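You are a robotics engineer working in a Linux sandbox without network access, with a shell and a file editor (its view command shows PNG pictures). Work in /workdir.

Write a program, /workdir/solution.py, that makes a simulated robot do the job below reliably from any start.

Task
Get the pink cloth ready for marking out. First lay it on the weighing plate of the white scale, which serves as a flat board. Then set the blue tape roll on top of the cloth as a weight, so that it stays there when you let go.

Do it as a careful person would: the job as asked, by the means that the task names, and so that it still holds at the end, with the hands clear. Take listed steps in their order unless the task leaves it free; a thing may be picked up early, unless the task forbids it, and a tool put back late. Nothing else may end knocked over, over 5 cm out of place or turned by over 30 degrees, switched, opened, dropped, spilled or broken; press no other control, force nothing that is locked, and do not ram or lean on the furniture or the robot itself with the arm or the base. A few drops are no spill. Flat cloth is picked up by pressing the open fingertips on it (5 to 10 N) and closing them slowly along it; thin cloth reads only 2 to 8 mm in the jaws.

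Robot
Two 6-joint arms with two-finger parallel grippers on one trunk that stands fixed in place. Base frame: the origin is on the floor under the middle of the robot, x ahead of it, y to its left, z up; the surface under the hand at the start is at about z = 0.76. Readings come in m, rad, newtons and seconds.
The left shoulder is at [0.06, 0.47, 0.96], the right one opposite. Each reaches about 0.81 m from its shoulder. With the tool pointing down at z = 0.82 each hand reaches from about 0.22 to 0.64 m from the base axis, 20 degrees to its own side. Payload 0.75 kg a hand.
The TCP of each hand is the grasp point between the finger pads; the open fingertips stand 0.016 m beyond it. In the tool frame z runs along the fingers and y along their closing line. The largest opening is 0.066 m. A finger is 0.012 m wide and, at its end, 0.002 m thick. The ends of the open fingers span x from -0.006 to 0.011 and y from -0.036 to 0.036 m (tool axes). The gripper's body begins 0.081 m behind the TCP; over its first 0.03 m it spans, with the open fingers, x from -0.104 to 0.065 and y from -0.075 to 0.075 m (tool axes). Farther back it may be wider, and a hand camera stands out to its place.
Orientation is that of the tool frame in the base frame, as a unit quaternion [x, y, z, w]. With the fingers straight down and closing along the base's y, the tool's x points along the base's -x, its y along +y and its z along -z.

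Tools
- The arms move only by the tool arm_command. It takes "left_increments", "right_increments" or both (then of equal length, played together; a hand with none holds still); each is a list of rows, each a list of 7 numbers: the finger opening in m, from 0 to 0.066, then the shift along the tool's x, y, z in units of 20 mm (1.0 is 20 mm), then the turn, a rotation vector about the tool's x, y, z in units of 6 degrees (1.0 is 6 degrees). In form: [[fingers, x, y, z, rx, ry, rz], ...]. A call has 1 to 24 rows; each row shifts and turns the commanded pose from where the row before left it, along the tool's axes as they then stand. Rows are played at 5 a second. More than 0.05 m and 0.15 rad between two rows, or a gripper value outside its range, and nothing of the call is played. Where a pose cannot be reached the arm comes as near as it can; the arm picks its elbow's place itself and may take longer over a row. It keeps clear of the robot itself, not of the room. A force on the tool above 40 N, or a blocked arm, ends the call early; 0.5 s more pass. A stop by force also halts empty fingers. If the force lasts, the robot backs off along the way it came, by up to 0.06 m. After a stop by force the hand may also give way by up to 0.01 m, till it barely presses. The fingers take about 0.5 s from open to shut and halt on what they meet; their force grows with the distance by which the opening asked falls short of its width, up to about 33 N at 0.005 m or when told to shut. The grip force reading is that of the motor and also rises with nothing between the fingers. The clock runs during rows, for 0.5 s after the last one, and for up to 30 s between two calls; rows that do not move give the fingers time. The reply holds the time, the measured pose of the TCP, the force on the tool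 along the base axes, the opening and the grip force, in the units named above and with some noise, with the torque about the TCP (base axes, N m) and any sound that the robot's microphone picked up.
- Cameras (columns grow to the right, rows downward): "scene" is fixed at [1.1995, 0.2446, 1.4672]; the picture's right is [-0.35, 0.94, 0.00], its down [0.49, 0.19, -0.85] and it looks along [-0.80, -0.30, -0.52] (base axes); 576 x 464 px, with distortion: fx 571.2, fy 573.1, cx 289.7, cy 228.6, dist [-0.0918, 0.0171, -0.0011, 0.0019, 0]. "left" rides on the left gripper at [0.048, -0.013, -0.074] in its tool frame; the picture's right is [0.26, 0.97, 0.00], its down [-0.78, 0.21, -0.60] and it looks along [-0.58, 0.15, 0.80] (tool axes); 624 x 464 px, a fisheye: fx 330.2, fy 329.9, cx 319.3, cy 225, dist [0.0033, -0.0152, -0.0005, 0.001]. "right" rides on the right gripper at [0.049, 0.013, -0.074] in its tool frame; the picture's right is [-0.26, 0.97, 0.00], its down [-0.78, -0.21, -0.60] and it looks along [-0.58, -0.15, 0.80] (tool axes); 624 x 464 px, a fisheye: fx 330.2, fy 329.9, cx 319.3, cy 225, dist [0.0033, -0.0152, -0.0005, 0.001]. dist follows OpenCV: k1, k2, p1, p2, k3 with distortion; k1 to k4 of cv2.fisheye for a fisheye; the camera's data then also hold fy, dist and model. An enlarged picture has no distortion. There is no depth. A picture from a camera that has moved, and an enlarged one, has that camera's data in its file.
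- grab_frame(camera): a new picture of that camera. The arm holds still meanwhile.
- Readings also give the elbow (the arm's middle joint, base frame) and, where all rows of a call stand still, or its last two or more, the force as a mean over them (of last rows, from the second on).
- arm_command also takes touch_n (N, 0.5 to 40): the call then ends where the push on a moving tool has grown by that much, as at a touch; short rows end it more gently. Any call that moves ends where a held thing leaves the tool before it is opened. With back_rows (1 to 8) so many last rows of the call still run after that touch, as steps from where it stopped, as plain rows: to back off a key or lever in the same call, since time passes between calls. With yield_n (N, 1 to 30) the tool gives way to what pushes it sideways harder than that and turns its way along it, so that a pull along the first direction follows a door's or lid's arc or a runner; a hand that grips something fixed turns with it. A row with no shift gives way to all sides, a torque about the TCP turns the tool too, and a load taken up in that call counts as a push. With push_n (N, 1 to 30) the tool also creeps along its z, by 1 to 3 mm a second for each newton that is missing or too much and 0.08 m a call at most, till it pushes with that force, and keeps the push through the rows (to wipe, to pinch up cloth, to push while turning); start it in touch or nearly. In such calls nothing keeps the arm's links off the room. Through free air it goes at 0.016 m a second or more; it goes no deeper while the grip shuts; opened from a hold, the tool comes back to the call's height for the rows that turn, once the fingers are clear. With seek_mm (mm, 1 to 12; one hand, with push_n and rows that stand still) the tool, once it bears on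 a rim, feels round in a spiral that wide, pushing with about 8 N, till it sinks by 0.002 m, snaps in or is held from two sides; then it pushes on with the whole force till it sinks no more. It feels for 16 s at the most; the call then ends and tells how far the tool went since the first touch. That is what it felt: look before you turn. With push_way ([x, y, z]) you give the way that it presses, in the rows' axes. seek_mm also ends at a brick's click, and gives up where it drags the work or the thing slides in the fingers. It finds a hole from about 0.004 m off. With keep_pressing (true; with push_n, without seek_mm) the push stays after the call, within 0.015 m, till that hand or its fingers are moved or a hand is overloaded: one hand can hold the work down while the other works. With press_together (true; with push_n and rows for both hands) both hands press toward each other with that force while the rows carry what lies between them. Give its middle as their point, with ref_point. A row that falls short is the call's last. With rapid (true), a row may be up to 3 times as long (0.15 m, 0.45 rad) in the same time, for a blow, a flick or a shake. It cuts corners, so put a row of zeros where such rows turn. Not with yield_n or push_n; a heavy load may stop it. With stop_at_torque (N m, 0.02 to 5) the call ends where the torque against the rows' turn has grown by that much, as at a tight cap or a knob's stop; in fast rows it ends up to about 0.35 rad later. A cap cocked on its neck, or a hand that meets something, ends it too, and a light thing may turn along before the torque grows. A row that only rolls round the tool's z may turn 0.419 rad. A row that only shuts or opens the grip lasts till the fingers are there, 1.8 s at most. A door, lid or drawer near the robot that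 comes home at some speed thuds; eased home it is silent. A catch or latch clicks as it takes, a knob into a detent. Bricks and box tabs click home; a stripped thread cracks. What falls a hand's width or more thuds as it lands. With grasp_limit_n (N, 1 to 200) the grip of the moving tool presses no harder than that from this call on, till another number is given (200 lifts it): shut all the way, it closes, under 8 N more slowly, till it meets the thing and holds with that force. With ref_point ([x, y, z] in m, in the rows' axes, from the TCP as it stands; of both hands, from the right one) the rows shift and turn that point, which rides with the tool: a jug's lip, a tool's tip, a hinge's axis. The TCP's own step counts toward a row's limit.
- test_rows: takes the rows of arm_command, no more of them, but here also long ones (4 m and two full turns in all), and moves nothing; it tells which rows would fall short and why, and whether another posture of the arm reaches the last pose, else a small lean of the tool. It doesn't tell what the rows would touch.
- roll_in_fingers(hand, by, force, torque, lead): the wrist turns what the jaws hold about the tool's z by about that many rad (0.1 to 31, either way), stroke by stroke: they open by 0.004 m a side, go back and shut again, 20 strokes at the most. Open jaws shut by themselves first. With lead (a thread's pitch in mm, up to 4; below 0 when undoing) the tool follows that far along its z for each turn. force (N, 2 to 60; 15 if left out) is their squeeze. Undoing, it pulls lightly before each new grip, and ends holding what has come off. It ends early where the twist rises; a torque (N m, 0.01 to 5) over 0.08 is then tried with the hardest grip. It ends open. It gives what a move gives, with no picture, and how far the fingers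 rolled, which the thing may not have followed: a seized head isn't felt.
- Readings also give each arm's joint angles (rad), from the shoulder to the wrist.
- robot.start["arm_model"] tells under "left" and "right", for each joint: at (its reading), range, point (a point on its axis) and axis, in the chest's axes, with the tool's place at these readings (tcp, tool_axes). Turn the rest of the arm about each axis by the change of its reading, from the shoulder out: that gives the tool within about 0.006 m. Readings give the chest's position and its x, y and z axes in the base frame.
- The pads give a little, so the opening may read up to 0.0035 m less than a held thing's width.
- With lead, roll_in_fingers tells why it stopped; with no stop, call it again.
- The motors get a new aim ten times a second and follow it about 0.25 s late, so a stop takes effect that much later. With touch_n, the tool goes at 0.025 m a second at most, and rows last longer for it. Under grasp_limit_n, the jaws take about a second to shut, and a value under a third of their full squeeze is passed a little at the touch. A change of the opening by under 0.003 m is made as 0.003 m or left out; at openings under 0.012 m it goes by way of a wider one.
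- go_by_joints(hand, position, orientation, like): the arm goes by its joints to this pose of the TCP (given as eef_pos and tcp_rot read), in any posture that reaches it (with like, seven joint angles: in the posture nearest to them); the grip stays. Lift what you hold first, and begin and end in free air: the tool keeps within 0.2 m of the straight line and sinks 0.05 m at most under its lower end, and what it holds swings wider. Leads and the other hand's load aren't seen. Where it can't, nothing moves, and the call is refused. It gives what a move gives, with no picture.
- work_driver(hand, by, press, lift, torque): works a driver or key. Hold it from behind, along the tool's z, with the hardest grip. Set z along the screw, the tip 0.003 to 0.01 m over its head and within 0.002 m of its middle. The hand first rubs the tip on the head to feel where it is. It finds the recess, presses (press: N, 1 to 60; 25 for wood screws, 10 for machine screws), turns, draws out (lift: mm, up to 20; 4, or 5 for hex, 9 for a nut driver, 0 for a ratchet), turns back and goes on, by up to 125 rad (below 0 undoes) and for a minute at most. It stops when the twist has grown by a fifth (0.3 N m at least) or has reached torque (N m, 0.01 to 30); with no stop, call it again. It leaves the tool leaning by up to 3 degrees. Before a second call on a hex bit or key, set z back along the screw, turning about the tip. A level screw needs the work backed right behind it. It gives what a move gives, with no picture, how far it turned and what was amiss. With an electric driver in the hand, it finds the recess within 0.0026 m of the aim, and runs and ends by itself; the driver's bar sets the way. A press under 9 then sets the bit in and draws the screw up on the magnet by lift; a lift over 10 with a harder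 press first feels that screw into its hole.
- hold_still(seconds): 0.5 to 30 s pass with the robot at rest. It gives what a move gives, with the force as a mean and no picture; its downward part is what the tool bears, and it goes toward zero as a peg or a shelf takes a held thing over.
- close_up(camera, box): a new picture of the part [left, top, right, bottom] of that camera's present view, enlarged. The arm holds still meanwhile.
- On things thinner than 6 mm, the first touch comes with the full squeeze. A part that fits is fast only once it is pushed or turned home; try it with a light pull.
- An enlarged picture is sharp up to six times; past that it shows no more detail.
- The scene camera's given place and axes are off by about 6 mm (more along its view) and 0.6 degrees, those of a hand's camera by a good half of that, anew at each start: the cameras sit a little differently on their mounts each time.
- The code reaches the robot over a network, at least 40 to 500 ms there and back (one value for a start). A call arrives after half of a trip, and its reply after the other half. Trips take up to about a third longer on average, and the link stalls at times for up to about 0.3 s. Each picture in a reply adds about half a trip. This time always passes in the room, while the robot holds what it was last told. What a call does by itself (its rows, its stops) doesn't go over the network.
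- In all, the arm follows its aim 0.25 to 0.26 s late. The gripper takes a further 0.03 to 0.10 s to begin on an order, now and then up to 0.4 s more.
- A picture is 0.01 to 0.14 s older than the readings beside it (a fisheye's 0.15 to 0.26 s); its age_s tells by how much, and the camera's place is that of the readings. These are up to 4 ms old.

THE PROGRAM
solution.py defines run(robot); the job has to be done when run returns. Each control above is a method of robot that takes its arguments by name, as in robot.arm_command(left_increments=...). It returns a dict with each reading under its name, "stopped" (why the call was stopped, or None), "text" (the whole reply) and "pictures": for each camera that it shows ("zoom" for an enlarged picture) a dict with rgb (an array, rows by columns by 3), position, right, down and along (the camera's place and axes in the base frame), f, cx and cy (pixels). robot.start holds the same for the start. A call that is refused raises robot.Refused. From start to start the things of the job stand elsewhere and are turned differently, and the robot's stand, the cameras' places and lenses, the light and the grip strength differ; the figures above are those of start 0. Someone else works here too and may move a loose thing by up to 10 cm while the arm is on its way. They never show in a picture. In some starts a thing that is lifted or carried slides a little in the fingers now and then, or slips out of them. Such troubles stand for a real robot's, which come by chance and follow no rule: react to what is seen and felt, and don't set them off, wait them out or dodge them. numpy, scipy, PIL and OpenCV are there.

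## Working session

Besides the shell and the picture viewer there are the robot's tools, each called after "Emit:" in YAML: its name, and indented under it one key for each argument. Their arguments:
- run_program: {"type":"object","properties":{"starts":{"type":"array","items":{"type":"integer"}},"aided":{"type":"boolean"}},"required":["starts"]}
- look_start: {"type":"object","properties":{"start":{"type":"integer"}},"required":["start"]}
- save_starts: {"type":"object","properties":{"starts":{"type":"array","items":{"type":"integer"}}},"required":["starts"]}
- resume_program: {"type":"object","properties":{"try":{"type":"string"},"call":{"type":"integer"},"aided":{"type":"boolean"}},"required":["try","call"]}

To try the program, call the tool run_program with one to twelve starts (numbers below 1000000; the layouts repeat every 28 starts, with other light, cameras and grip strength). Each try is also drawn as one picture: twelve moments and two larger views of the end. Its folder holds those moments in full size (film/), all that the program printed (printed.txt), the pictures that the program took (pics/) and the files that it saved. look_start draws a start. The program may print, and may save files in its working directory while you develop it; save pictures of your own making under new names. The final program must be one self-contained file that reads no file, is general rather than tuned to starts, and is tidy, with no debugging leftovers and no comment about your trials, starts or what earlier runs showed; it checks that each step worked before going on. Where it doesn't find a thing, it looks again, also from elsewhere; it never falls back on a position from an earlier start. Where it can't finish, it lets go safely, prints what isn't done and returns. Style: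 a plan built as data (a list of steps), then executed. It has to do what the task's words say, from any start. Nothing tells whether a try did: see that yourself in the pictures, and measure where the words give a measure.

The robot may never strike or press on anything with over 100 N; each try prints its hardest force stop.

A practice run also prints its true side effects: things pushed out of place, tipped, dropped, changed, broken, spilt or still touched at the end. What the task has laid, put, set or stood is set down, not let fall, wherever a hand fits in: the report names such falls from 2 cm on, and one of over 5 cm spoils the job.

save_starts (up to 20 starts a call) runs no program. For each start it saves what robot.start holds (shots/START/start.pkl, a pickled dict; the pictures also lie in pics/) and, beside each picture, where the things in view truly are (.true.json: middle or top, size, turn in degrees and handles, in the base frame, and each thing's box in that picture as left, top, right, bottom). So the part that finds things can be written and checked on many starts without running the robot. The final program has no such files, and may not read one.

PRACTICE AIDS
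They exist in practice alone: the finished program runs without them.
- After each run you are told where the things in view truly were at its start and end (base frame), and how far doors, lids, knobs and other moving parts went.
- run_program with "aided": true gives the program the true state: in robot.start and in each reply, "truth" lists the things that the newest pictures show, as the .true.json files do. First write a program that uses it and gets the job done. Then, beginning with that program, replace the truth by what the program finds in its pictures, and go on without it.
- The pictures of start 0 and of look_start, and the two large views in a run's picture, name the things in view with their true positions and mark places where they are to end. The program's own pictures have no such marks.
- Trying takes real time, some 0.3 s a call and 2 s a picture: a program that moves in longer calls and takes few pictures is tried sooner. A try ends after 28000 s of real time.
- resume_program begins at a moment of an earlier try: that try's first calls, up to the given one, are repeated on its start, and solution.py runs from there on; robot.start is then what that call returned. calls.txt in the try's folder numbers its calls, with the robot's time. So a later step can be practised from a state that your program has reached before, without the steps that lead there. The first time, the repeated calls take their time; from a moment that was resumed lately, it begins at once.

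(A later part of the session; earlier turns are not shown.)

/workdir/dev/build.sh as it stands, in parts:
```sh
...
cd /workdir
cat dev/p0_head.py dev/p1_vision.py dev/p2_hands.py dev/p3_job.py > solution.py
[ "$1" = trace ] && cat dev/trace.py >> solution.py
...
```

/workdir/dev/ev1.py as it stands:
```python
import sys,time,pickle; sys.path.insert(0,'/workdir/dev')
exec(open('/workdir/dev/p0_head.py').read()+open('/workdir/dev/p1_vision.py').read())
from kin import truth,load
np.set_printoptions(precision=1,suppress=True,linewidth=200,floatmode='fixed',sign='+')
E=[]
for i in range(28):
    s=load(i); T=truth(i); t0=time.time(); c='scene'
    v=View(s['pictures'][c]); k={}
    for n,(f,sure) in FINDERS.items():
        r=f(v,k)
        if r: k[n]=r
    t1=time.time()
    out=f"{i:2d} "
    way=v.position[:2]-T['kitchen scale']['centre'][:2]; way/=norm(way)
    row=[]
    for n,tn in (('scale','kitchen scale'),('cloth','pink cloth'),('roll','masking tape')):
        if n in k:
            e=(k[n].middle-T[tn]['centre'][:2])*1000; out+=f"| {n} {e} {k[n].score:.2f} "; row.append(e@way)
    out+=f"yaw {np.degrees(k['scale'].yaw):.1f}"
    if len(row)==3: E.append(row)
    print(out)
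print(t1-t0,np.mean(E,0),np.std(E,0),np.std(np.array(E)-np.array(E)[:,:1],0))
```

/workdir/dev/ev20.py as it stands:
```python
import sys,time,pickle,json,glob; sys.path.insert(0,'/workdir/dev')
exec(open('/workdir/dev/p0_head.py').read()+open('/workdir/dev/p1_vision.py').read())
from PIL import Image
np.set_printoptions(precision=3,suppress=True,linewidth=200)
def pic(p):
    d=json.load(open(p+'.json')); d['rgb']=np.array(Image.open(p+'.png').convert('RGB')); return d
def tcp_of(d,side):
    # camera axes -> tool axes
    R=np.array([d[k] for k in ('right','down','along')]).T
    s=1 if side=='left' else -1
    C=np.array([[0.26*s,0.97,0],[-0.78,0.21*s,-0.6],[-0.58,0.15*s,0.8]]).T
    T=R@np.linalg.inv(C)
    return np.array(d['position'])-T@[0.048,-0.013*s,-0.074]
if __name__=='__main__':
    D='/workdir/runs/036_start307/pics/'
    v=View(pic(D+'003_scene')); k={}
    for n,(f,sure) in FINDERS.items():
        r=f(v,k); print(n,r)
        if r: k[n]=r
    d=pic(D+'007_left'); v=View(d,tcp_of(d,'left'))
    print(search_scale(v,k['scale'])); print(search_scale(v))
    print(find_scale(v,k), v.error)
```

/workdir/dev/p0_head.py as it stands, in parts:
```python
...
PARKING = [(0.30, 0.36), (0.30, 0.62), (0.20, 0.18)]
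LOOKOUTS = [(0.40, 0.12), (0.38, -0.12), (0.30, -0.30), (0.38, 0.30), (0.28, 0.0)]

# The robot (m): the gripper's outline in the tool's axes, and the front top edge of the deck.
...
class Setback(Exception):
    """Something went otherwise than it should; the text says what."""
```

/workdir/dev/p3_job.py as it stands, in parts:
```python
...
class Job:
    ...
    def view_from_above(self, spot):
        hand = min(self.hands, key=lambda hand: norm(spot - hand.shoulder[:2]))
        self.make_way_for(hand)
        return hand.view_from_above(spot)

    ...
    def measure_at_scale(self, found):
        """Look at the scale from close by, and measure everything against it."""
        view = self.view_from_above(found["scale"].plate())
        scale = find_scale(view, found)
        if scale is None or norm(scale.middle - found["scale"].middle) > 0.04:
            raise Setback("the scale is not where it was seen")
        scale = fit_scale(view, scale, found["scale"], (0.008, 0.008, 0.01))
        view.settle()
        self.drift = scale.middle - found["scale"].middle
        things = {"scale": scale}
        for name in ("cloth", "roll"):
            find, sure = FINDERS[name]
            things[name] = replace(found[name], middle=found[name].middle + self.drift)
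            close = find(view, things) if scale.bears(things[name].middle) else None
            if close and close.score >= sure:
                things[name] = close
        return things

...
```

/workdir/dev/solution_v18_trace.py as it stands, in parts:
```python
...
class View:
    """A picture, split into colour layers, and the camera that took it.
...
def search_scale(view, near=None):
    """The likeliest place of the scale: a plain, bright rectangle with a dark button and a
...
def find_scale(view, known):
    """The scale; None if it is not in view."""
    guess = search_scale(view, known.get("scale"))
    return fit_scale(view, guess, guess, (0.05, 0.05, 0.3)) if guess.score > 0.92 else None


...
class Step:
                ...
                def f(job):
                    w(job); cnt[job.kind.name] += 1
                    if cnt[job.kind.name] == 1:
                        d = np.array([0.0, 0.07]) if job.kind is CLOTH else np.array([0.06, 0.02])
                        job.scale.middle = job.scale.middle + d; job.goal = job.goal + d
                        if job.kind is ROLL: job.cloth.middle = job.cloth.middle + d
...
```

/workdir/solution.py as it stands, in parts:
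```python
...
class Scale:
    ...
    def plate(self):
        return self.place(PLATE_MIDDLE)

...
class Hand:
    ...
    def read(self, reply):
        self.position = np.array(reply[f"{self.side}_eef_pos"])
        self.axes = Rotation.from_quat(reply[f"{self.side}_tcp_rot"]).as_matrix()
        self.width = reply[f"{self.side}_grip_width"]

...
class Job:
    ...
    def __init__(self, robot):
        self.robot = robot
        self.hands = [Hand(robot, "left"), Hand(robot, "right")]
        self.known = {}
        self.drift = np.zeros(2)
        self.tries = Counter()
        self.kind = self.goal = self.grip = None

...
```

```bash
cd /workdir && cat dev/kin.py | head -40; sed -i 's/for i in range(28):/import os\nfor i in sorted(map(int,os.listdir("\/workdir\/shots"))):/' dev/ev1.py && python3 dev/ev1.py
```

```text
import numpy as np, pickle, json
from scipy.spatial.transform import Rotation as Rot
def load(i): return pickle.load(open(f'/workdir/shots/{i}/start.pkl','rb'))
def truth(i):
    T={}
    for c in ('scene','left','right'):
        for t in json.load(open(f'/workdir/shots/{i}/pics/000_{c}.true.json'))['things']: T.setdefault(t['name'],t)
    return T
if __name__=='__main__':
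    m=load(0)['arm_model']['right']
    P=np.array(m['point'])
    print(np.linalg.norm(P[3]-P[1]),np.linalg.norm(P[5]-P[3]),np.linalg.norm(np.array(m['tcp'])-P[5]))
    L=np.array([.06,.47]);R=np.array([.06,-.47])
    for i in range(28):
        T=truth(i)
        c=np.array(T['pink cloth']['centre'][:2]);p=np.array(T['kitchen scale pan']['top'][:2]);t=np.array(T['masking tape']['centre'][:2])
        n=np.linalg.norm
        print(i,'L: cloth %.3f pan %.3f tape %.3f | R: cloth %.3f pan %.3f tape %.3f'%(n(c-L),n(p-L),n(t-L),n(c-R),n(p-R),n(t-R)), ' best cloth %.3f best tape %.3f'%(min(max(n(c-L),n(p-L)),max(n(c-R),n(p-R))),min(max(n(t-L),n(p-L)),max(n(t-R),n(p-R)))))
 0 | scale [-3.2 -2.4] 1.49 | cloth [-8.0 +0.4] 1.00 | roll [-2.6 -3.0] 0.92 yaw 0.1
 1 | scale [+13.9  -0.7] 1.44 | cloth [+9.6 +2.1] 1.00 | roll [+15.2  +0.3] 0.97 yaw 0.1
 2 | scale [+11.0  -1.1] 1.34 | cloth [+7.6 +0.8] 1.00 | roll [+11.6  -1.7] 0.93 yaw 0.2
 3 | scale [-15.5 -11.7] 1.45 | cloth [-22.0 -13.5] 1.00 | roll [-14.0 -13.3] 0.98 yaw 0.3
 4 | scale [ -7.0 +10.0] 1.48 | cloth [-6.1 +5.7] 1.00 | roll [-2.8 +5.6] 0.98 yaw 0.4
 5 | scale [+2.0 -4.7] 1.03 | cloth [-2.1 -5.2] 0.96 | roll [-0.1 -9.7] 0.83 yaw -0.0
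 6 | scale [-7.6 +0.0] 1.54 | cloth [-11.2  +0.5] 1.00 | roll [-7.0 +0.3] 0.99 yaw -0.2
 7 | scale [+6.0 -4.4] 1.53 | cloth [+0.4 -1.0] 1.00 | roll [+6.6 -2.7] 0.98 yaw -0.2
 8 | scale [ +8.7 +10.5] 1.59 | cloth [ +3.5 +15.2] 1.00 | roll [+11.2 +14.3] 0.98 yaw -0.1
 9 | scale [-0.7 -2.2] 1.38 | cloth [-2.5 -6.1] 1.00 | roll [-1.9 -6.0] 0.99 yaw -0.8
10 | scale [+2.9 +4.4] 1.55 | cloth [-2.1 +6.7] 1.00 | roll [+3.2 +4.9] 0.98 yaw -0.3
11 | scale [-2.1 +5.2] 1.37 | cloth [-8.1 +3.1] 1.00 | roll [-3.1 +4.7] 0.98 yaw -0.5
12 | scale [-6.9 +8.8] 1.35 | cloth [-10.5  +6.8] 1.00 | roll [-7.8 +6.5] 0.95 yaw -0.6
13 | scale [+8.2 -5.1] 1.56 | cloth [+5.1 -4.6] 1.00 | roll [+8.6 -6.8] 0.98 yaw 0.4
14 | scale [+1.7 +0.3] 1.29 | cloth [-2.9 +0.4] 1.00 | roll [+2.5 +1.0] 0.98 yaw 0.3
15 | scale [-9.6 +6.1] 1.60 | cloth [-15.4  +7.9] 1.00 | roll [-10.1  +7.4] 0.98 yaw -0.3
16 | scale [-2.2 +4.1] 1.31 | cloth [-2.2 +2.0] 1.00 | roll [-5.1 +2.3] 0.89 yaw -0.3
17 | scale [-17.2  -5.7] 1.56 | cloth [-27.3  -7.8] 1.00 | roll [-18.5  -9.2] 0.93 yaw -0.0
18 | scale [-0.2 +1.0] 1.45 | cloth [+0.4 +0.6] 1.00 | roll [+2.4 -2.7] 0.98 yaw 0.5
19 | scale [+2.3 -4.6] 1.12 | cloth [-2.1 -6.6] 1.00 | roll [+0.7 -4.3] 0.94 yaw -1.1
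20 | scale [+12.8  -2.2] 1.39 | cloth [+16.4  -2.4] 1.00 | roll [+11.7  -4.0] 0.98 yaw -0.2
21 | scale [+14.7  -9.0] 1.36 | cloth [+6.8 -8.3] 1.00 | roll [+12.4  -5.7] 0.98 yaw -0.1
22 | scale [-4.0 +6.7] 1.54 | cloth [-4.4 +3.3] 1.00 | roll [-3.1 +3.1] 0.99 yaw -0.9
23 | scale [-13.4  +5.9] 1.57 | cloth [-14.9  -0.3] 1.00 | roll [-12.5  +2.7] 0.98 yaw -0.7
24 | scale [+2.1 +2.0] 1.48 | cloth [-6.2 +0.7] 1.00 | roll [+1.0 +0.9] 0.98 yaw -0.3
25 | scale [-3.3 -1.4] 1.58 | cloth [-5.7 -4.9] 1.00 | roll [-2.6 -2.7] 0.98 yaw -0.2
26 | scale [-7.4 +0.2] 1.61 | cloth [-10.5  +3.6] 1.00 | roll [-5.3 +1.0] 0.97 yaw 0.1
27 | scale [-0.9 +5.0] 1.49 | cloth [-3.5 +7.2] 1.00 | roll [+2.9 +4.9] 0.97 yaw 0.1
100 | scale [-17.9  +9.1] 1.44 | cloth [-22.4  +9.7] 1.00 | roll [-18.4  +9.1] 0.93 yaw -0.5
101 | scale [-5.0 -1.3] 1.61 | cloth [-12.4  -0.1] 1.00 | roll [-4.7 -2.5] 0.97 yaw 0.3
102 | scale [-2.3 +5.8] 1.58 | cloth [-9.8 +7.5] 1.00 | roll [-4.4 +7.9] 0.98 yaw -0.8
103 | scale [+9.2 -0.5] 1.43 | cloth [+3.8 +4.1] 1.00 | roll [+9.6 +0.6] 0.93 yaw 0.0
104 | scale [ -1.6 -10.9] 1.58 | cloth [-7.6 -8.1] 1.00 | roll [-1.4 -9.9] 0.93 yaw 0.1
105 | scale [-6.1 -7.5] 1.62 | cloth [-6.7 -5.8] 1.00 | roll [-5.5 -7.0] 0.97 yaw 0.3
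106 | scale [+7.8 -1.2] 1.60 | cloth [+1.4 +1.8] 1.00 | roll [+6.8 +0.8] 0.99 yaw -0.4
107 | scale [-4.0 -3.0] 1.62 | cloth [-7.2 -0.8] 1.00 | roll [-4.1 -4.1] 0.98 yaw -0.1
108 | scale [+0.7 -0.1] 1.51 | cloth [-13.0  -3.0] 1.00 | roll [-3.1 +1.7] 0.98 yaw -0.8
109 | scale [-8.2 +1.3] 1.56 | cloth [-11.2  +1.7] 1.00 | roll [-8.7 +2.7] 0.98 yaw 0.2
110 | scale [-3.4 +5.9] 1.60 | cloth [-4.4 +9.0] 1.00 | roll [-2.7 +6.5] 0.96 yaw 0.5
111 | scale [ -5.3 -10.2] 1.53 | cloth [-8.5 -7.7] 1.00 | roll [ -4.3 -11.2] 0.97 yaw 0.3
112 | scale [-11.4 -14.1] 1.53 | cloth [-15.5 -12.8] 1.00 | roll [-12.1 -16.1] 0.97 yaw 0.1
113 | scale [-0.9 +2.1] 1.61 | cloth [-2.8 +0.9] 1.00 | roll [+2.5 +0.0] 0.98 yaw 0.4
114 | scale [-7.6 +0.2] 1.53 | cloth [-10.3  +5.3] 1.00 | roll [-5.2 +1.1] 0.95 yaw 0.5
115 | scale [+13.9  -7.3] 1.33 | cloth [+20.7 -13.6] 1.00 | roll [+11.6 -11.4] 0.95 yaw -0.5
116 | scale [+5.8 -4.4] 1.31 | cloth [-7.5 +0.0] 1.00 | roll [+4.3 -1.0] 0.98 yaw -0.7
117 | scale [+4.8 -5.5] 1.64 | cloth [+2.0 -1.2] 1.00 | roll [+8.8 -5.3] 0.99 yaw 0.7
118 | scale [ -2.2 -12.9] 1.52 | cloth [ -5.9 -12.0] 1.00 | roll [ -2.7 -15.9] 0.98 yaw 0.2
119 | scale [+6.8 +1.5] 1.41 | cloth [+9.0 +3.4] 1.00 | roll [+8.5 +2.1] 0.98 yaw 0.6
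1.1633782386779785 [-1.7 -5.0 -1.2] [+7.9 +8.8 +8.0] [+0.0 +3.7 +2.1]
```

```bash
cd /workdir && cat > dev/ev21.py <<'EOF'
import sys; sys.path.insert(0,'/workdir/dev')
from ev20 import *
import os
from multiprocessing import Pool
def one(D):
    out=[]; k={}
    names=sorted(f[:-4] for f in os.listdir(D+'/pics') if f.endswith('.png') and not f.startswith('000'))
    for a,b in zip(names,names[1:]):
        if not a.endswith('scene') or b.endswith('scene'): continue
        d=pic(D+'/pics/'+b)
        if d['position'][2]<1.04: continue
        s=find_scale(View(pic(D+'/pics/'+a)),k)
        if not s: out.append(f'{a} none'); continue
        k['scale']=s
        v=View(d,tcp_of(d,b[4:]))
        n=search_scale(v,s); p=search_scale(v); f=find_scale(v,k)
        out.append(f"{b} sc {s.score:.2f} near {n.score:.2f} plain {p.score:.2f}{'' if norm(p.middle-n.middle)<0.01 else ' WRONG'} d {norm(f.middle-s.middle)*1000 if f else -1:.0f}")
    return D[-8:]+' | '+' | '.join(out[:5])
if __name__=='__main__':
    Ds=sorted(sum([glob.glob(a) for a in sys.argv[1:]],[]))
    with Pool(4) as p:
        for r in p.imap(one,Ds): print(r)
EOF
nproc; python3 dev/ev21.py 'runs/036_*' 'runs/017_*'
```

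```text
2
start200 | 007_right sc 1.55 near 1.77 plain 1.47 d 15 | 058_right sc 1.82 near 1.76 plain 1.46 d 15 | 113_right sc 1.86 near 1.75 plain 1.44 d 15
start201 | 006_left sc 1.58 near 1.69 plain 1.38 d 14 | 059_left sc 1.83 near 1.64 plain 1.34 d 14 | 120_left sc 1.83 near 1.60 plain 1.30 d 14 | 166_left sc 1.07 near 1.49 plain 1.19 d 13
start202 | 006_left sc 1.56 near 1.58 plain 1.29 d 15 | 061_left sc 1.77 near 1.54 plain 1.26 d 14 | 116_left sc 1.64 near 1.45 plain 1.17 d 14 | 165_left sc 1.50 near 1.41 plain 1.13 d 15
start203 | 006_left sc 1.43 near 1.58 plain 1.27 d 7 | 053_left sc 1.73 near 1.54 plain 1.24 d 8 | 105_left sc 1.70 near 1.48 plain 1.18 d 5 | 168_left sc 1.64 near 1.49 plain 1.18 d 9
start204 | 007_left sc 1.63 near 1.83 plain 1.53 d 10 | 062_left sc 1.90 near 1.75 plain 1.45 d 9 | 122_left sc 1.86 near 1.69 plain 1.40 d 10 | 168_left sc 1.80 near 1.63 plain 1.34 d 10
start205 | 006_left sc 1.33 near 1.60 plain 1.31 d 22 | 059_left sc 1.57 near 1.55 plain 1.25 d 23 | 119_left sc 1.58 near 1.52 plain 1.22 d 22
start206 | 006_left sc 1.60 near 1.62 plain 1.27 d 30 | 062_left sc 1.67 near 1.51 plain 1.17 d 29 | 118_left sc 1.55 near 1.50 plain 1.17 d 29
start207 | 007_left sc 1.54 near 1.56 plain 1.28 d 9 | 065_left sc 1.84 near 1.53 plain 1.24 d 9 | 121_left sc 1.79 near 1.53 plain 1.25 d 10
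start208 | 008_right sc 1.58 near 1.83 plain 1.51 d 10 | 060_right sc 1.85 near 1.79 plain 1.48 d 10 | 112_right sc 1.84 near 1.73 plain 1.43 d 10
start209 | 008_left sc 1.53 near 1.59 plain 1.28 d 4 | 062_left sc 1.84 near 1.59 plain 1.29 d 4 | 118_left sc 1.73 near 1.53 plain 1.23 d 4 | 175_left sc 1.65 near 1.47 plain 1.17 d 4
start210 | 006_left sc 1.63 near 1.57 plain 1.27 d 13 | 066_left sc 1.83 near 1.40 plain 1.11 d 14 | 116_left sc 1.78 near 1.38 plain 1.08 d 13
start211 | 006_left sc 1.52 near 1.47 plain 1.16 d 6 | 051_left sc 1.82 near 1.41 plain 1.10 d 6 | 101_left sc 1.70 near 1.34 plain 1.04 d 6 | 156_left sc 1.67 near 1.37 plain 1.06 d 7
start300 | 007_left sc 1.62 near 1.73 plain 1.41 d 9 | 061_left sc 1.90 near 1.67 plain 1.34 d 9 | 119_left sc 1.88 near 1.63 plain 1.30 d 10
start301 | 007_left sc 1.51 near 1.73 plain 1.43 d 15 | 063_left sc 1.79 near 1.65 plain 1.35 d 16 | 124_left sc 1.77 near 1.58 plain 1.28 d 15
start302 | 007_left sc 1.37 near 1.58 plain 1.27 d 9 | 058_left sc 1.56 near 1.54 plain 1.22 d 9 | 116_left sc 1.53 near 1.49 plain 1.19 d 8
start303 | 008_left sc 1.63 near 1.50 plain 1.20 d 13 | 065_left sc 1.89 near 1.37 plain 1.07 d 12 | 126_left sc 1.83 near 1.40 plain 1.10 d 12
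start304 | 007_left sc 1.53 near 1.72 plain 1.42 d 10 | 060_left sc 1.83 near 1.66 plain 1.36 d 9 | 100_left sc 1.83 near 1.65 plain 1.34 d 10 | 157_left sc 1.79 near 1.64 plain 1.34 d 9
start305 | 007_left sc 1.56 near 1.24 plain 0.95 WRONG d 11 | 062_left sc 1.72 near 1.36 plain 1.04 d 10 | 114_left sc 1.72 near 1.37 plain 1.04 d 10
start306 | 006_left sc 1.62 near 1.74 plain 1.41 d 17 | 062_left sc 1.87 near 1.68 plain 1.35 d 18 | 101_left sc 1.86 near 1.60 plain 1.29 d 18 | 155_left sc 1.79 near 1.50 plain 1.20 d 18
start307 | 007_left sc 1.64 near 1.44 plain 1.44 d 43 | 013_left sc 1.94 near 1.44 plain 1.44 d 44 | 019_left sc 1.94 near 1.42 plain 1.42 d 44 | 025_left sc 1.94 near 1.43 plain 1.43 d 44 | 031_left sc 1.94 near 1.41 plain 1.42 d 44
start308 | 007_left sc 1.44 near 1.69 plain 1.37 d 12 | 065_left sc 1.71 near 1.73 plain 1.41 d 11 | 126_left sc 1.63 near 1.73 plain 1.40 d 11
start309 | 007_left sc 1.65 near 1.50 plain 1.19 d 8 | 060_left sc 1.85 near 1.48 plain 1.15 d 9 | 120_left sc 1.86 near 1.46 plain 1.13 d 9
start310 | 007_left sc 1.57 near 1.73 plain 1.43 d 5 | 059_left sc 1.74 near 1.68 plain 1.38 d 4 | 116_left sc 1.76 near 1.62 plain 1.32 d 5
start311 | 007_left sc 1.34 near 1.55 plain 1.25 d 14 | 049_left sc 1.64 near 1.51 plain 1.21 d 14 | 103_left sc 1.63 near 1.49 plain 1.19 d 13 | 161_left sc 1.62 near 1.41 plain 1.11 d 14
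```

View /workdir/runs/036_start305/pics/007_left.png

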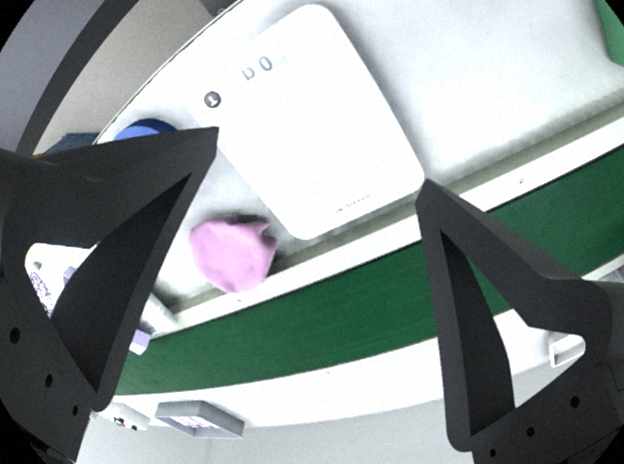

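View /workdir/runs/036_start305/film.png

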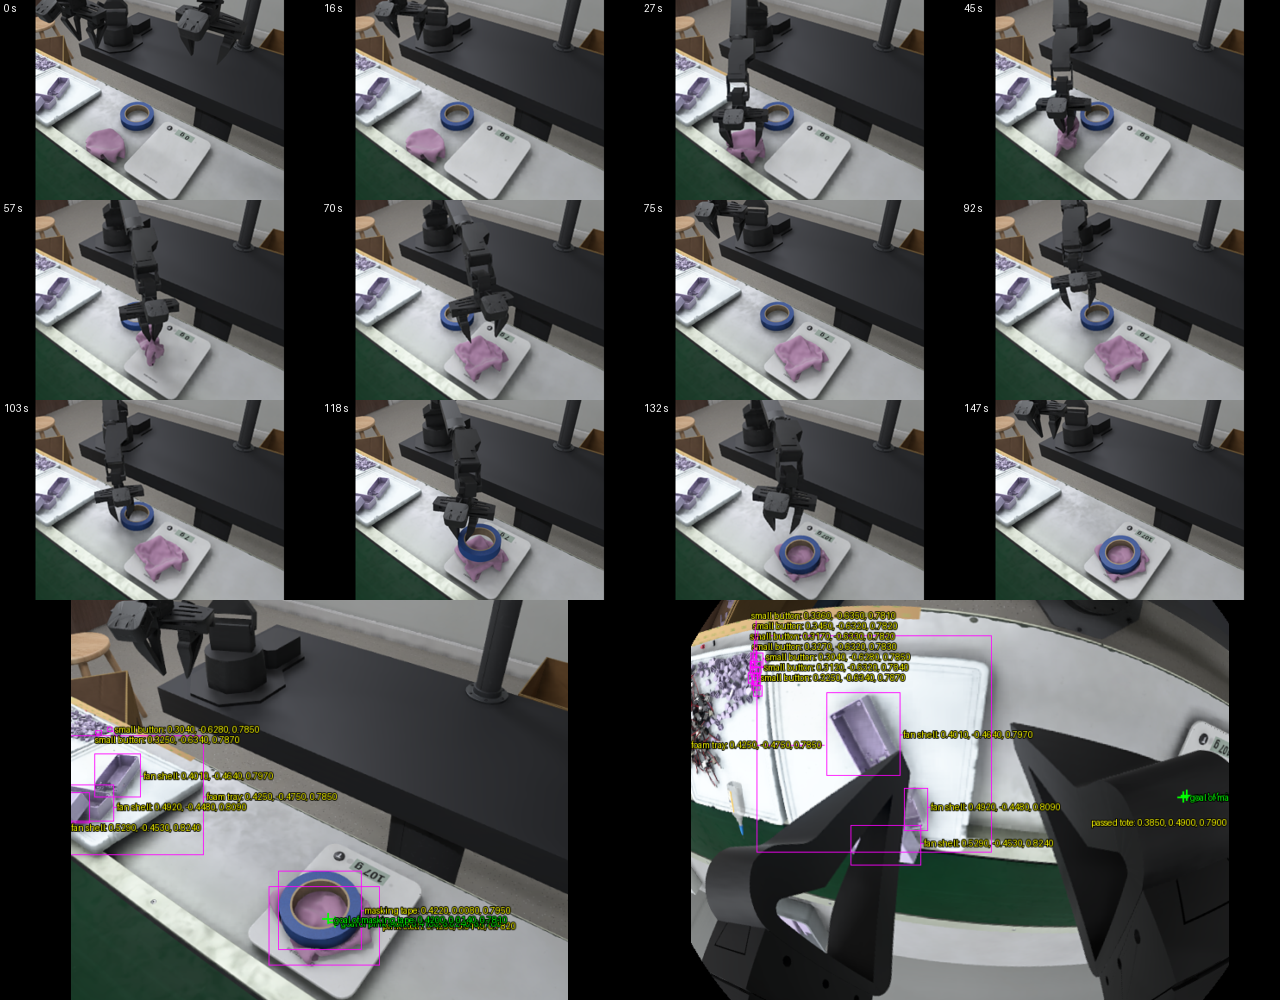

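```bash
cd /workdir && python3 - <<'EOF'
p='dev/p3_job.py'; s=open(p).read()
old='''        """Look at the scale from close by, and measure everything against it."""
        view = self.view_from_above(found["scale"].plate())
        scale = find_scale(view, found)
        if scale is None or norm(scale.middle - found["scale"].middle) > 0.04:
            raise Setback("the scale is not where it was seen")
'''
new='''        """Look at the scale from close by, and measure everything against it."""
        aside, allowed = CLOSE_LOOKS[self.tries["look"] % len(CLOSE_LOOKS)]
        view = self.view_from_above(found["scale"].plate() + aside)
        scale = find_scale(view, found)
        if scale is None or norm(scale.middle - found["scale"].middle) > allowed:
            self.tries["look"] += 1
            raise Setback("the scale is not where it was seen")
'''
assert old in s; open(p,'w').write(s.replace(old,new))
p='dev/p0_head.py'; s=open(p).read()
old='''LOOKOUTS = [(0.40, 0.12), (0.38, -0.12), (0.30, -0.30), (0.38, 0.30), (0.28, 0.0)]
'''
new=old+'''
# The close look at the scale: its offset from the plate, and how far the scale may show from
# where it was found. After a look that fails, the next of these is used.
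CLOSE_LOOKS = [((0.0, 0.0), 0.04), ((0.02, 0.0), 0.065), ((0.0, -0.10), 0.08), ((0.0, 0.10), 0.08)]
'''
assert old in s; open(p,'w').write(s.replace(old,new))
EOF
cat dev/build.sh; dev/build.sh; awk 'length>100' solution.py; python3 -c "import ast;ast.parse(open('solution.py').read())"; wc -l solution.py
```

```text
#!/bin/bash
cd /workdir
cat dev/p0_head.py dev/p1_vision.py dev/p2_hands.py dev/p3_job.py > solution.py
[ "$1" = trace ] && cat dev/trace.py >> solution.py
python3 -c "import ast;ast.parse(open('/workdir/solution.py').read())" && wc -l solution.py
1003 solution.py
1003 solution.py
```

Emit:
run_program:
  starts: [307]

```text
start 307: the program ran to its end; ended at 191 s after 141 calls; force stops 0; side effects: none; picture: runs/037_start307/film.png
truly, at the start (base frame, m): pink cloth middle [0.481, -0.101, 0.778], its own corners [[0.476, -0.095, 0.761], [0.501, -0.119, 0.761], [0.494, -0.095, 0.761], [0.465, -0.088, 0.761]], 31% lying open; kitchen scale pan top [0.395, 0.09, 0.778], turned -90.0 degrees; masking tape middle [0.318, -0.18, 0.772], turned -119.0 degrees; kitchen scale middle [0.377, 0.09, 0.769], turned -90.0 degrees; kitchen scale tare button middle [0.291, 0.035, 0.779], slid to -0.0 (shut 0.0, open 0.002); fan shell middle [0.4, -0.414, 0.797], turned 31.0 degrees; fan shell middle [0.492, -0.398, 0.809], turned -67.0 degrees; fan shell middle [0.529, -0.403, 0.824], turned -71.0 degrees; foam tray middle [0.425, -0.425, 0.785], turned -88.0 degrees
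truly, at the end (base frame, m): pink cloth middle [0.385, 0.088, 0.783], its own corners [[0.387, 0.087, 0.781], [0.383, 0.085, 0.779], [0.4, 0.103, 0.779], [0.374, 0.101, 0.779]], 38% lying open; kitchen scale pan top [0.395, 0.09, 0.778], turned -90.0 degrees; masking tape middle [0.365, 0.091, 0.794], turned -122.0 degrees; fan shell middle [0.4, -0.414, 0.797], turned 31.0 degrees; foam tray middle [0.425, -0.425, 0.785], turned -88.0 degrees; socket lead middle [0.388, 0.506, 0.783], turned to -80.0 degrees (shut 0.0, open 105.0); fan shell middle [0.492, -0.398, 0.809], turned -67.0 degrees; wired fan shell middle [0.39, 0.51, 0.777], turned 4.0 degrees; fan shell middle [0.529, -0.403, 0.824], turned -71.0 degrees; charging socket middle [0.414, 0.512, 0.77], turned 4.0 degrees; passed tote middle [0.385, 0.54, 0.79], turned -92.0 degrees; small button middle [0.303, -0.578, 0.785], turned -121.0 degrees; small button middle [0.325, -0.584, 0.787], turned 100.0 degrees; small button middle [0.312, -0.582, 0.784], turned -106.0 degrees; small button middle [0.327, -0.582, 0.783], turned 53.0 degrees; small button middle [0.317, -0.583, 0.782], turned 1.0 degrees
truly, parts that move: kitchen scale tare button slides from 0 (shut) to 2 (open) mm: -0 at the start, -0 to -0 on the way, -0 at the end; socket lead turns from 0 (shut) to 105 (open) degrees: -80 at the start, -80 to -80 on the way, -80 at the end; socket lead turns from 0 (shut) to 105 (open) degrees: -80 at the start, -80 to -80 on the way, -80 at the end; socket lead turns from 0 (shut) to 105 (open) degrees: -80 at the start, -80 to -80 on the way, -80 at the end
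Setback: the scale is not where it was seen
Working so that the cloth lies on the weighing plate.
Working so that the tape roll rests on the cloth.
Setback: stopped in row 5 (right hand): the held thing left the tool; the commanded pose is now the measured one
Working so that the tape roll rests on the cloth.
Done: the cloth lies on the plate with the tape roll on it.
```

View /workdir/runs/037_start307/film.png

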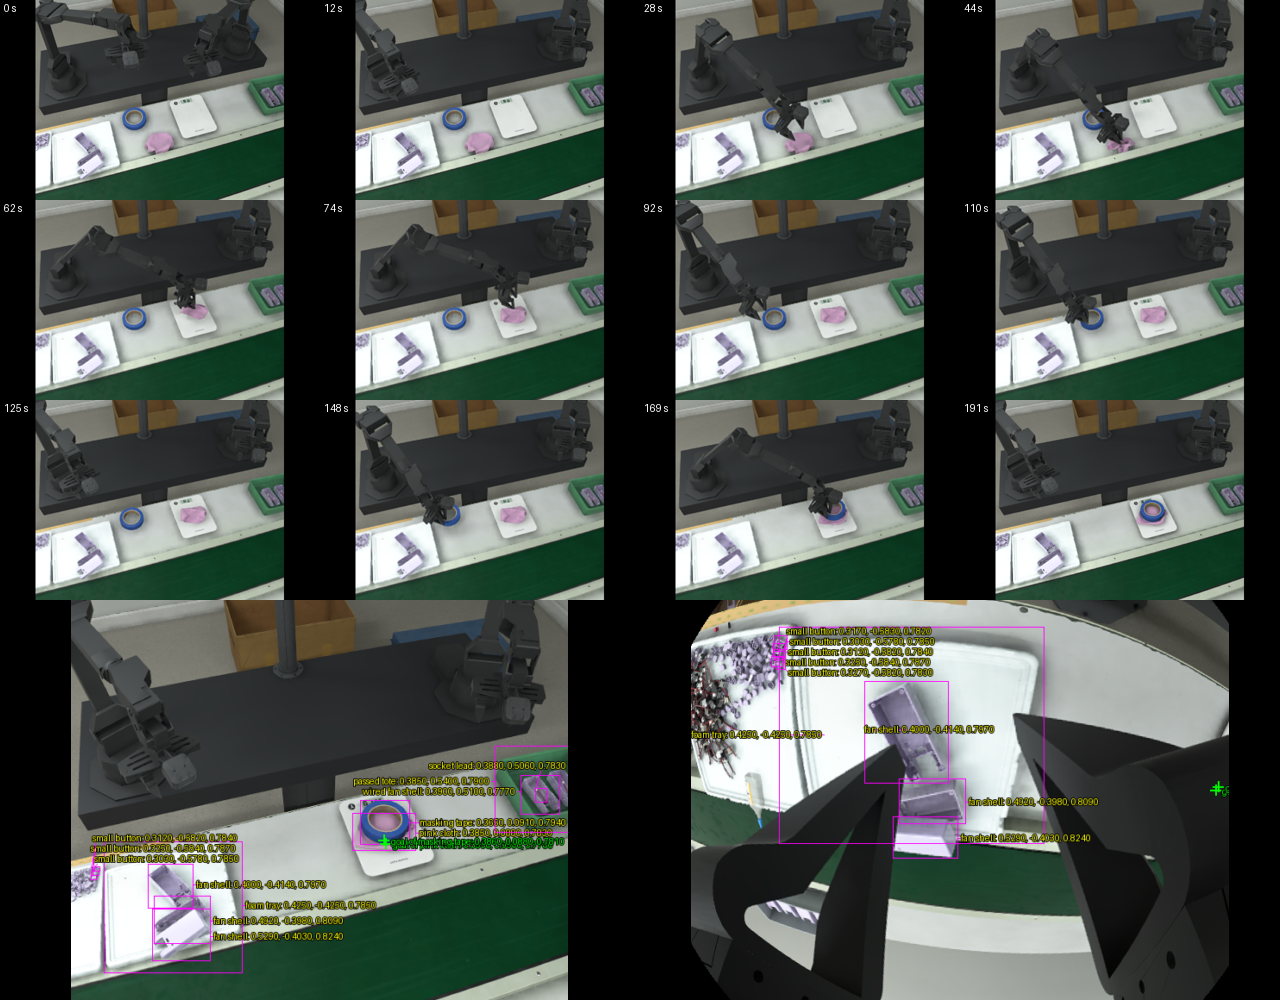

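```bash
cd /workdir && cp solution.py dev/solution_v20.py && dev/build.sh trace && python3 - <<'EOF'
s=open('solution.py').read()
s=s.replace("self.tries = Counter()","self.tries = Counter(look=2 + int(robot.start['left_eef_pos'][0] * 1e4) % 2); print('LOOK', self.tries['look'])")
open('solution.py','w').write(s)
EOF
cat dev/summ.py | head -40
```

```text
1132 solution.py
import sys,re,glob
for d in sys.argv[1:]:
    L=open(d+'/trace.txt').read().split('\n'); print('==',d)
    fm=0
    for l in L:
        m=re.search(r'F=\[(.*?)\]',l)
        if m:
            f=sum(float(x)**2 for x in m.group(1).split(','))**.5
            if f>fm: fm=f; where=l.split()[0]
        if l.startswith('>>> Set') or l.startswith('>>> Not') or l.startswith('>>> The'): print('  ',l[:170])
        if l.startswith('GRIP'): print('  ',re.sub(r' +',' ',l)[:75])
        if l.startswith('  est'): est=re.sub(r' +',' ',l); n=1
        if l.startswith('  TRUE'):
            l=re.sub(r' +',' ',l)
            if abs(float(re.search(r'plate \[ ?(\S+) (\S+)',l).group(2)))<60: print('    ',est,'|',l[:l.index('corners')])
    print('   maxF %.0f in %s'%(fm,where))
```

Emit:
run_program:
  starts: [305,307,206,208]
  aided: true

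```text
start 305: the program ran to its end; ended at 206 s after 143 calls; force stops 0; side effects: none; picture: runs/038_start305/film.png
truly, at the start (base frame, m): pink cloth middle [0.481, -0.151, 0.778], its own corners [[0.476, -0.145, 0.761], [0.501, -0.169, 0.761], [0.494, -0.145, 0.761], [0.465, -0.138, 0.761]], 31% lying open; kitchen scale pan top [0.418, 0.024, 0.778], turned -90.0 degrees; masking tape middle [0.326, -0.153, 0.772], turned 79.0 degrees; kitchen scale tare button middle [0.314, -0.031, 0.779], slid to -0.0 (shut 0.0, open 0.002); kitchen scale middle [0.4, 0.024, 0.769], turned -90.0 degrees; fan shell middle [0.401, -0.464, 0.797], turned 31.0 degrees; fan shell middle [0.492, -0.448, 0.809], turned -67.0 degrees; fan shell middle [0.529, -0.453, 0.824], turned -71.0 degrees; foam tray middle [0.425, -0.475, 0.785], turned -88.0 degrees; small button middle [0.345, -0.632, 0.782], turned 15.0 degrees; small button middle [0.325, -0.634, 0.787], turned 100.0 degrees
truly, at the end (base frame, m): pink cloth middle [0.406, 0.016, 0.783], its own corners [[0.403, 0.013, 0.779], [0.404, 0.007, 0.779], [0.421, 0.026, 0.779], [0.411, 0.016, 0.779]], 38% lying open; kitchen scale pan top [0.418, 0.024, 0.778], turned -90.0 degrees; masking tape middle [0.417, 0.032, 0.795], turned 22.0 degrees; fan shell middle [0.401, -0.464, 0.797], turned 31.0 degrees; socket lead middle [0.388, 0.456, 0.783], turned to -80.0 degrees (shut 0.0, open 105.0); wired fan shell middle [0.39, 0.46, 0.777], turned 4.0 degrees; foam tray middle [0.425, -0.475, 0.785], turned -88.0 degrees; passed tote middle [0.385, 0.49, 0.79], turned -92.0 degrees; charging socket middle [0.413, 0.462, 0.77], turned 4.0 degrees; fan shell middle [0.492, -0.448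, 0.809], turned -67.0 degrees; fan shell middle [0.529, -0.453, 0.824], turned -71.0 degrees; wired fan shell middle [0.39, 0.535, 0.777], turned -2.0 degrees; charging socket middle [0.413, 0.534, 0.77], turned -2.0 degrees; small button middle [0.304, -0.628, 0.785], turned -121.0 degrees; small button middle [0.325, -0.634, 0.787], turned 100.0 degrees; small button middle [0.312, -0.632, 0.784], turned -106.0 degrees
truly, parts that move: kitchen scale tare button slides from 0 (shut) to 2 (open) mm: -0 at the start, -0 to -0 on the way, -0 at the end; socket lead turns from 0 (shut) to 105 (open) degrees: -80 at the start, -80 to -80 on the way, -80 at the end
LOOK 3
Working so that the cloth lies on the weighing plate.
Working so that the tape roll rests on the cloth.
Working so that the tape roll rests on the cloth.
Done: the cloth lies on the plate with the tape roll on it.

start 307: the program ran to its end; ended at 155 s after 106 calls; force stops 0; side effects: none; picture: runs/038_start307/film.png
truly, at the start (base frame, m): pink cloth middle [0.481, -0.101, 0.778], its own corners [[0.476, -0.095, 0.761], [0.501, -0.119, 0.761], [0.494, -0.095, 0.761], [0.465, -0.088, 0.761]], 31% lying open; kitchen scale pan top [0.395, 0.09, 0.778], turned -90.0 degrees; masking tape middle [0.318, -0.18, 0.772], turned -119.0 degrees; kitchen scale middle [0.377, 0.09, 0.769], turned -90.0 degrees; kitchen scale tare button middle [0.291, 0.035, 0.779], slid to -0.0 (shut 0.0, open 0.002); fan shell middle [0.4, -0.414, 0.797], turned 31.0 degrees; fan shell middle [0.492, -0.398, 0.809], turned -67.0 degrees; fan shell middle [0.529, -0.403, 0.824], turned -71.0 degrees; foam tray middle [0.425, -0.425, 0.785], turned -88.0 degrees
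truly, at the end (base frame, m): pink cloth middle [0.389, 0.079, 0.784], its own corners [[0.389, 0.09, 0.78], [0.43, 0.019, 0.79], [0.378, 0.048, 0.779], [0.396, 0.095, 0.78]], 26% lying open; kitchen scale pan top [0.395, 0.09, 0.778], turned -90.0 degrees; masking tape middle [0.377, 0.075, 0.797], turned -131.0 degrees; fan shell middle [0.4, -0.414, 0.797], turned 31.0 degrees; foam tray middle [0.425, -0.425, 0.785], turned -88.0 degrees; socket lead middle [0.388, 0.506, 0.783], turned to -80.0 degrees (shut 0.0, open 105.0); fan shell middle [0.492, -0.398, 0.809], turned -67.0 degrees; wired fan shell middle [0.39, 0.51, 0.777], turned 4.0 degrees; fan shell middle [0.529, -0.403, 0.824], turned -71.0 degrees; passed tote middle [0.385, 0.54, 0.79], turned -92.0 degrees; small button middle [0.303, -0.578, 0.785], turned -121.0 degrees; small button middle [0.325, -0.584, 0.787], turned 100.0 degrees; small button middle [0.312, -0.582, 0.784], turned -106.0 degrees; small button middle [0.327, -0.582, 0.783], turned 53.0 degrees; small button middle [0.317, -0.583, 0.782], turned 1.0 degrees; small button middle [0.345, -0.583, 0.782], turned 15.0 degrees
truly, parts that move: kitchen scale tare button slides from 0 (shut) to 2 (open) mm: -0 at the start, -0 to -0 on the way, -0 at the end; socket lead turns from 0 (shut) to 105 (open) degrees: -80 at the start, -80 to -80 on the way, -80 at the end; socket lead turns from 0 (shut) to 105 (open) degrees: -80 at the start, -80 to -80 on the way, -80 at the end; socket lead turns from 0 (shut) to 105 (open) degrees: -80 at the start, -80 to -80 on the way, -80 at the end
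LOOK 2
Working so that the cloth lies on the weighing plate.
Working so that the tape roll rests on the cloth.
Done: the cloth lies on the plate with the tape roll on it.

start 206: the program ran to its end; ended at 177 s after 121 calls; force stops 0; side effects: none; picture: runs/038_start206/film.png
truly, at the start (base frame, m): pink cloth middle [0.431, -0.051, 0.778], its own corners [[0.426, -0.045, 0.761], [0.451, -0.069, 0.761], [0.444, -0.045, 0.761], [0.415, -0.038, 0.761]], 31% lying open; kitchen scale pan top [0.329, 0.14, 0.778], turned -90.0 degrees; masking tape middle [0.286, -0.103, 0.772], turned -23.0 degrees; kitchen scale middle [0.311, 0.14, 0.769], turned -90.0 degrees; kitchen scale tare button middle [0.225, 0.085, 0.779], slid to -0.0 (shut 0.0, open 0.002); fan shell middle [0.35, -0.364, 0.797], turned 31.0 degrees; fan shell middle [0.442, -0.348, 0.809], turned -67.0 degrees; fan shell middle [0.479, -0.353, 0.824], turned -71.0 degrees; foam tray middle [0.375, -0.375, 0.785], turned -88.0 degrees; socket lead middle [0.338, 0.556, 0.783], turned to -80.0 degrees (shut 0.0, open 105.0)
truly, at the end (base frame, m): pink cloth middle [0.321, 0.139, 0.784], its own corners [[0.323, 0.147, 0.782], [0.37, 0.056, 0.791], [0.313, 0.142, 0.779], [0.309, 0.187, 0.78]], 45% lying open; kitchen scale pan top [0.329, 0.14, 0.778], turned -90.0 degrees; masking tape middle [0.31, 0.128, 0.795], turned -48.0 degrees; fan shell middle [0.35, -0.364, 0.797], turned 31.0 degrees; foam tray middle [0.375, -0.375, 0.785], turned -88.0 degrees; fan shell middle [0.442, -0.348, 0.809], turned -67.0 degrees; fan shell middle [0.479, -0.353, 0.824], turned -71.0 degrees; small button middle [0.275, -0.534, 0.787], turned 100.0 degrees; small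 button middle [0.295, -0.533, 0.782], turned 15.0 degrees; small button middle [0.277, -0.532, 0.783], turned 53.0 degrees; small button middle [0.253, -0.528, 0.785], turned -121.0 degrees; small button middle [0.292, -0.543, 0.789], turned -38.0 degrees; small button middle [0.262, -0.532, 0.784], turned -106.0 degrees; small button middle [0.285, -0.535, 0.781], turned -62.0 degrees; small button middle [0.267, -0.533, 0.782], turned 1.0 degrees; small button middle [0.303, -0.538, 0.782], turned 32.0 degrees
truly, parts that move: kitchen scale tare button slides from 0 (shut) to 2 (open) mm: -0 at the start, -0 to -0 on the way, -0 at the end; socket lead turns from 0 (shut) to 105 (open) degrees: -80 at the start, -80 to -80 on the way, -80 at the end; socket lead turns from 0 (shut) to 105 (open) degrees: -80 at the start, -80 to -80 on the way, -80 at the end; socket lead turns from 0 (shut) to 105 (open) degrees: -80 at the start, -80 to -80 on the way, -80 at the end
LOOK 2
Working so that the cloth lies on the weighing plate.
Working so that the tape roll rests on the cloth.
Setback: a finger met something before it was astride the roll
Working so that the tape roll rests on the cloth.
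Done: the cloth lies on the plate with the tape roll on it.

start 208: the program ran to its end; ended at 180 s after 127 calls; force stops 0; side effects: none; picture: runs/038_start208/film.png
truly, at the start (base frame, m): pink cloth middle [0.481, -0.201, 0.778], its own corners [[0.476, -0.195, 0.761], [0.501, -0.219, 0.761], [0.494, -0.195, 0.761], [0.465, -0.188, 0.761]], 31% lying open; kitchen scale pan top [0.392, -0.01, 0.778], turned -90.0 degrees; masking tape middle [0.316, -0.205, 0.772], turned -86.0 degrees; kitchen scale middle [0.374, -0.01, 0.769], turned -90.0 degrees; kitchen scale tare button middle [0.288, -0.065, 0.779], slid to -0.0 (shut 0.0, open 0.002); fan shell middle [0.529, -0.503, 0.824], turned -71.0 degrees; fan shell middle [0.492, -0.498, 0.809], turned -67.0 degrees; fan shell middle [0.4, -0.514, 0.797], turned 31.0 degrees; foam tray middle [0.425, -0.525, 0.785], turned -88.0 degrees; small button middle [0.345, -0.683, 0.782], turned 15.0 degrees; small button middle [0.325, -0.684, 0.787], turned 100.0 degrees; small button middle [0.327, -0.682, 0.783], turned 53.0 degrees; small button middle [0.341, -0.693, 0.789], turned -38.0 degrees; small button middle [0.353, -0.688, 0.782], turned 32.0 degrees; small button middle [0.303, -0.678, 0.785], turned -121.0 degrees; small button middle [0.335, -0.685, 0.781], turned -62.0 degrees
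truly, at the end (base frame, m): pink cloth middle [0.397, -0.002, 0.782], its own corners [[0.395, -0.002, 0.789], [0.39, 0.005, 0.78], [0.428, 0.025, 0.779], [0.393, -0.007, 0.78]], 34% lying open; kitchen scale pan top [0.392, -0.01, 0.778], turned -90.0 degrees; masking tape middle [0.399, -0.016, 0.795], turned -107.0 degrees; socket lead middle [0.388, 0.406, 0.783], turned to -80.0 degrees (shut 0.0, open 105.0); wired fan shell middle [0.39, 0.41, 0.777], turned 4.0 degrees; passed tote middle [0.385, 0.44, 0.79], turned -92.0 degrees; socket lead middle [0.388, 0.484, 0.783], turned to -80.0 degrees (shut 0.0, open 105.0); wired fan shell middle [0.39, 0.485, 0.777], turned -2.0 degrees; fan shell middle [0.4, -0.514, 0.797], turned 31.0 degrees; foam tray middle [0.425, -0.525, 0.785], turned -88.0 degrees; fan shell middle [0.492, -0.498, 0.809], turned -67.0 degrees; fan shell middle [0.529, -0.503, 0.824], turned -71.0 degrees; kitchen scale tare button middle [0.288, -0.065, 0.779], slid to -0.0 (shut 0.0, open 0.002); small button middle [0.303, -0.678, 0.785], turned -121.0 degrees; small button middle [0.325, -0.684, 0.787], turned 100.0 degrees; small button middle [0.312, -0.682, 0.784], turned -106.0 degrees
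truly, parts that move: kitchen scale tare button slides from 0 (shut) to 2 (open) mm: -0 at the start, -0 to -0 on the way, -0 at the end; socket lead turns from 0 (shut) to 105 (open) degrees: -80 at the start, -80 to -80 on the way, -80 at the end; socket lead turns from 0 (shut) to 105 (open) degrees: -80 at the start, -80 to -80 on the way, -80 at the end
LOOK 2
Working so that the cloth lies on the weighing plate.
Working so that the tape roll rests on the cloth.
Setback: the roll is not in the fingers
Working so that the tape roll rests on the cloth.
Done: the cloth lies on the plate with the tape roll on it.
```

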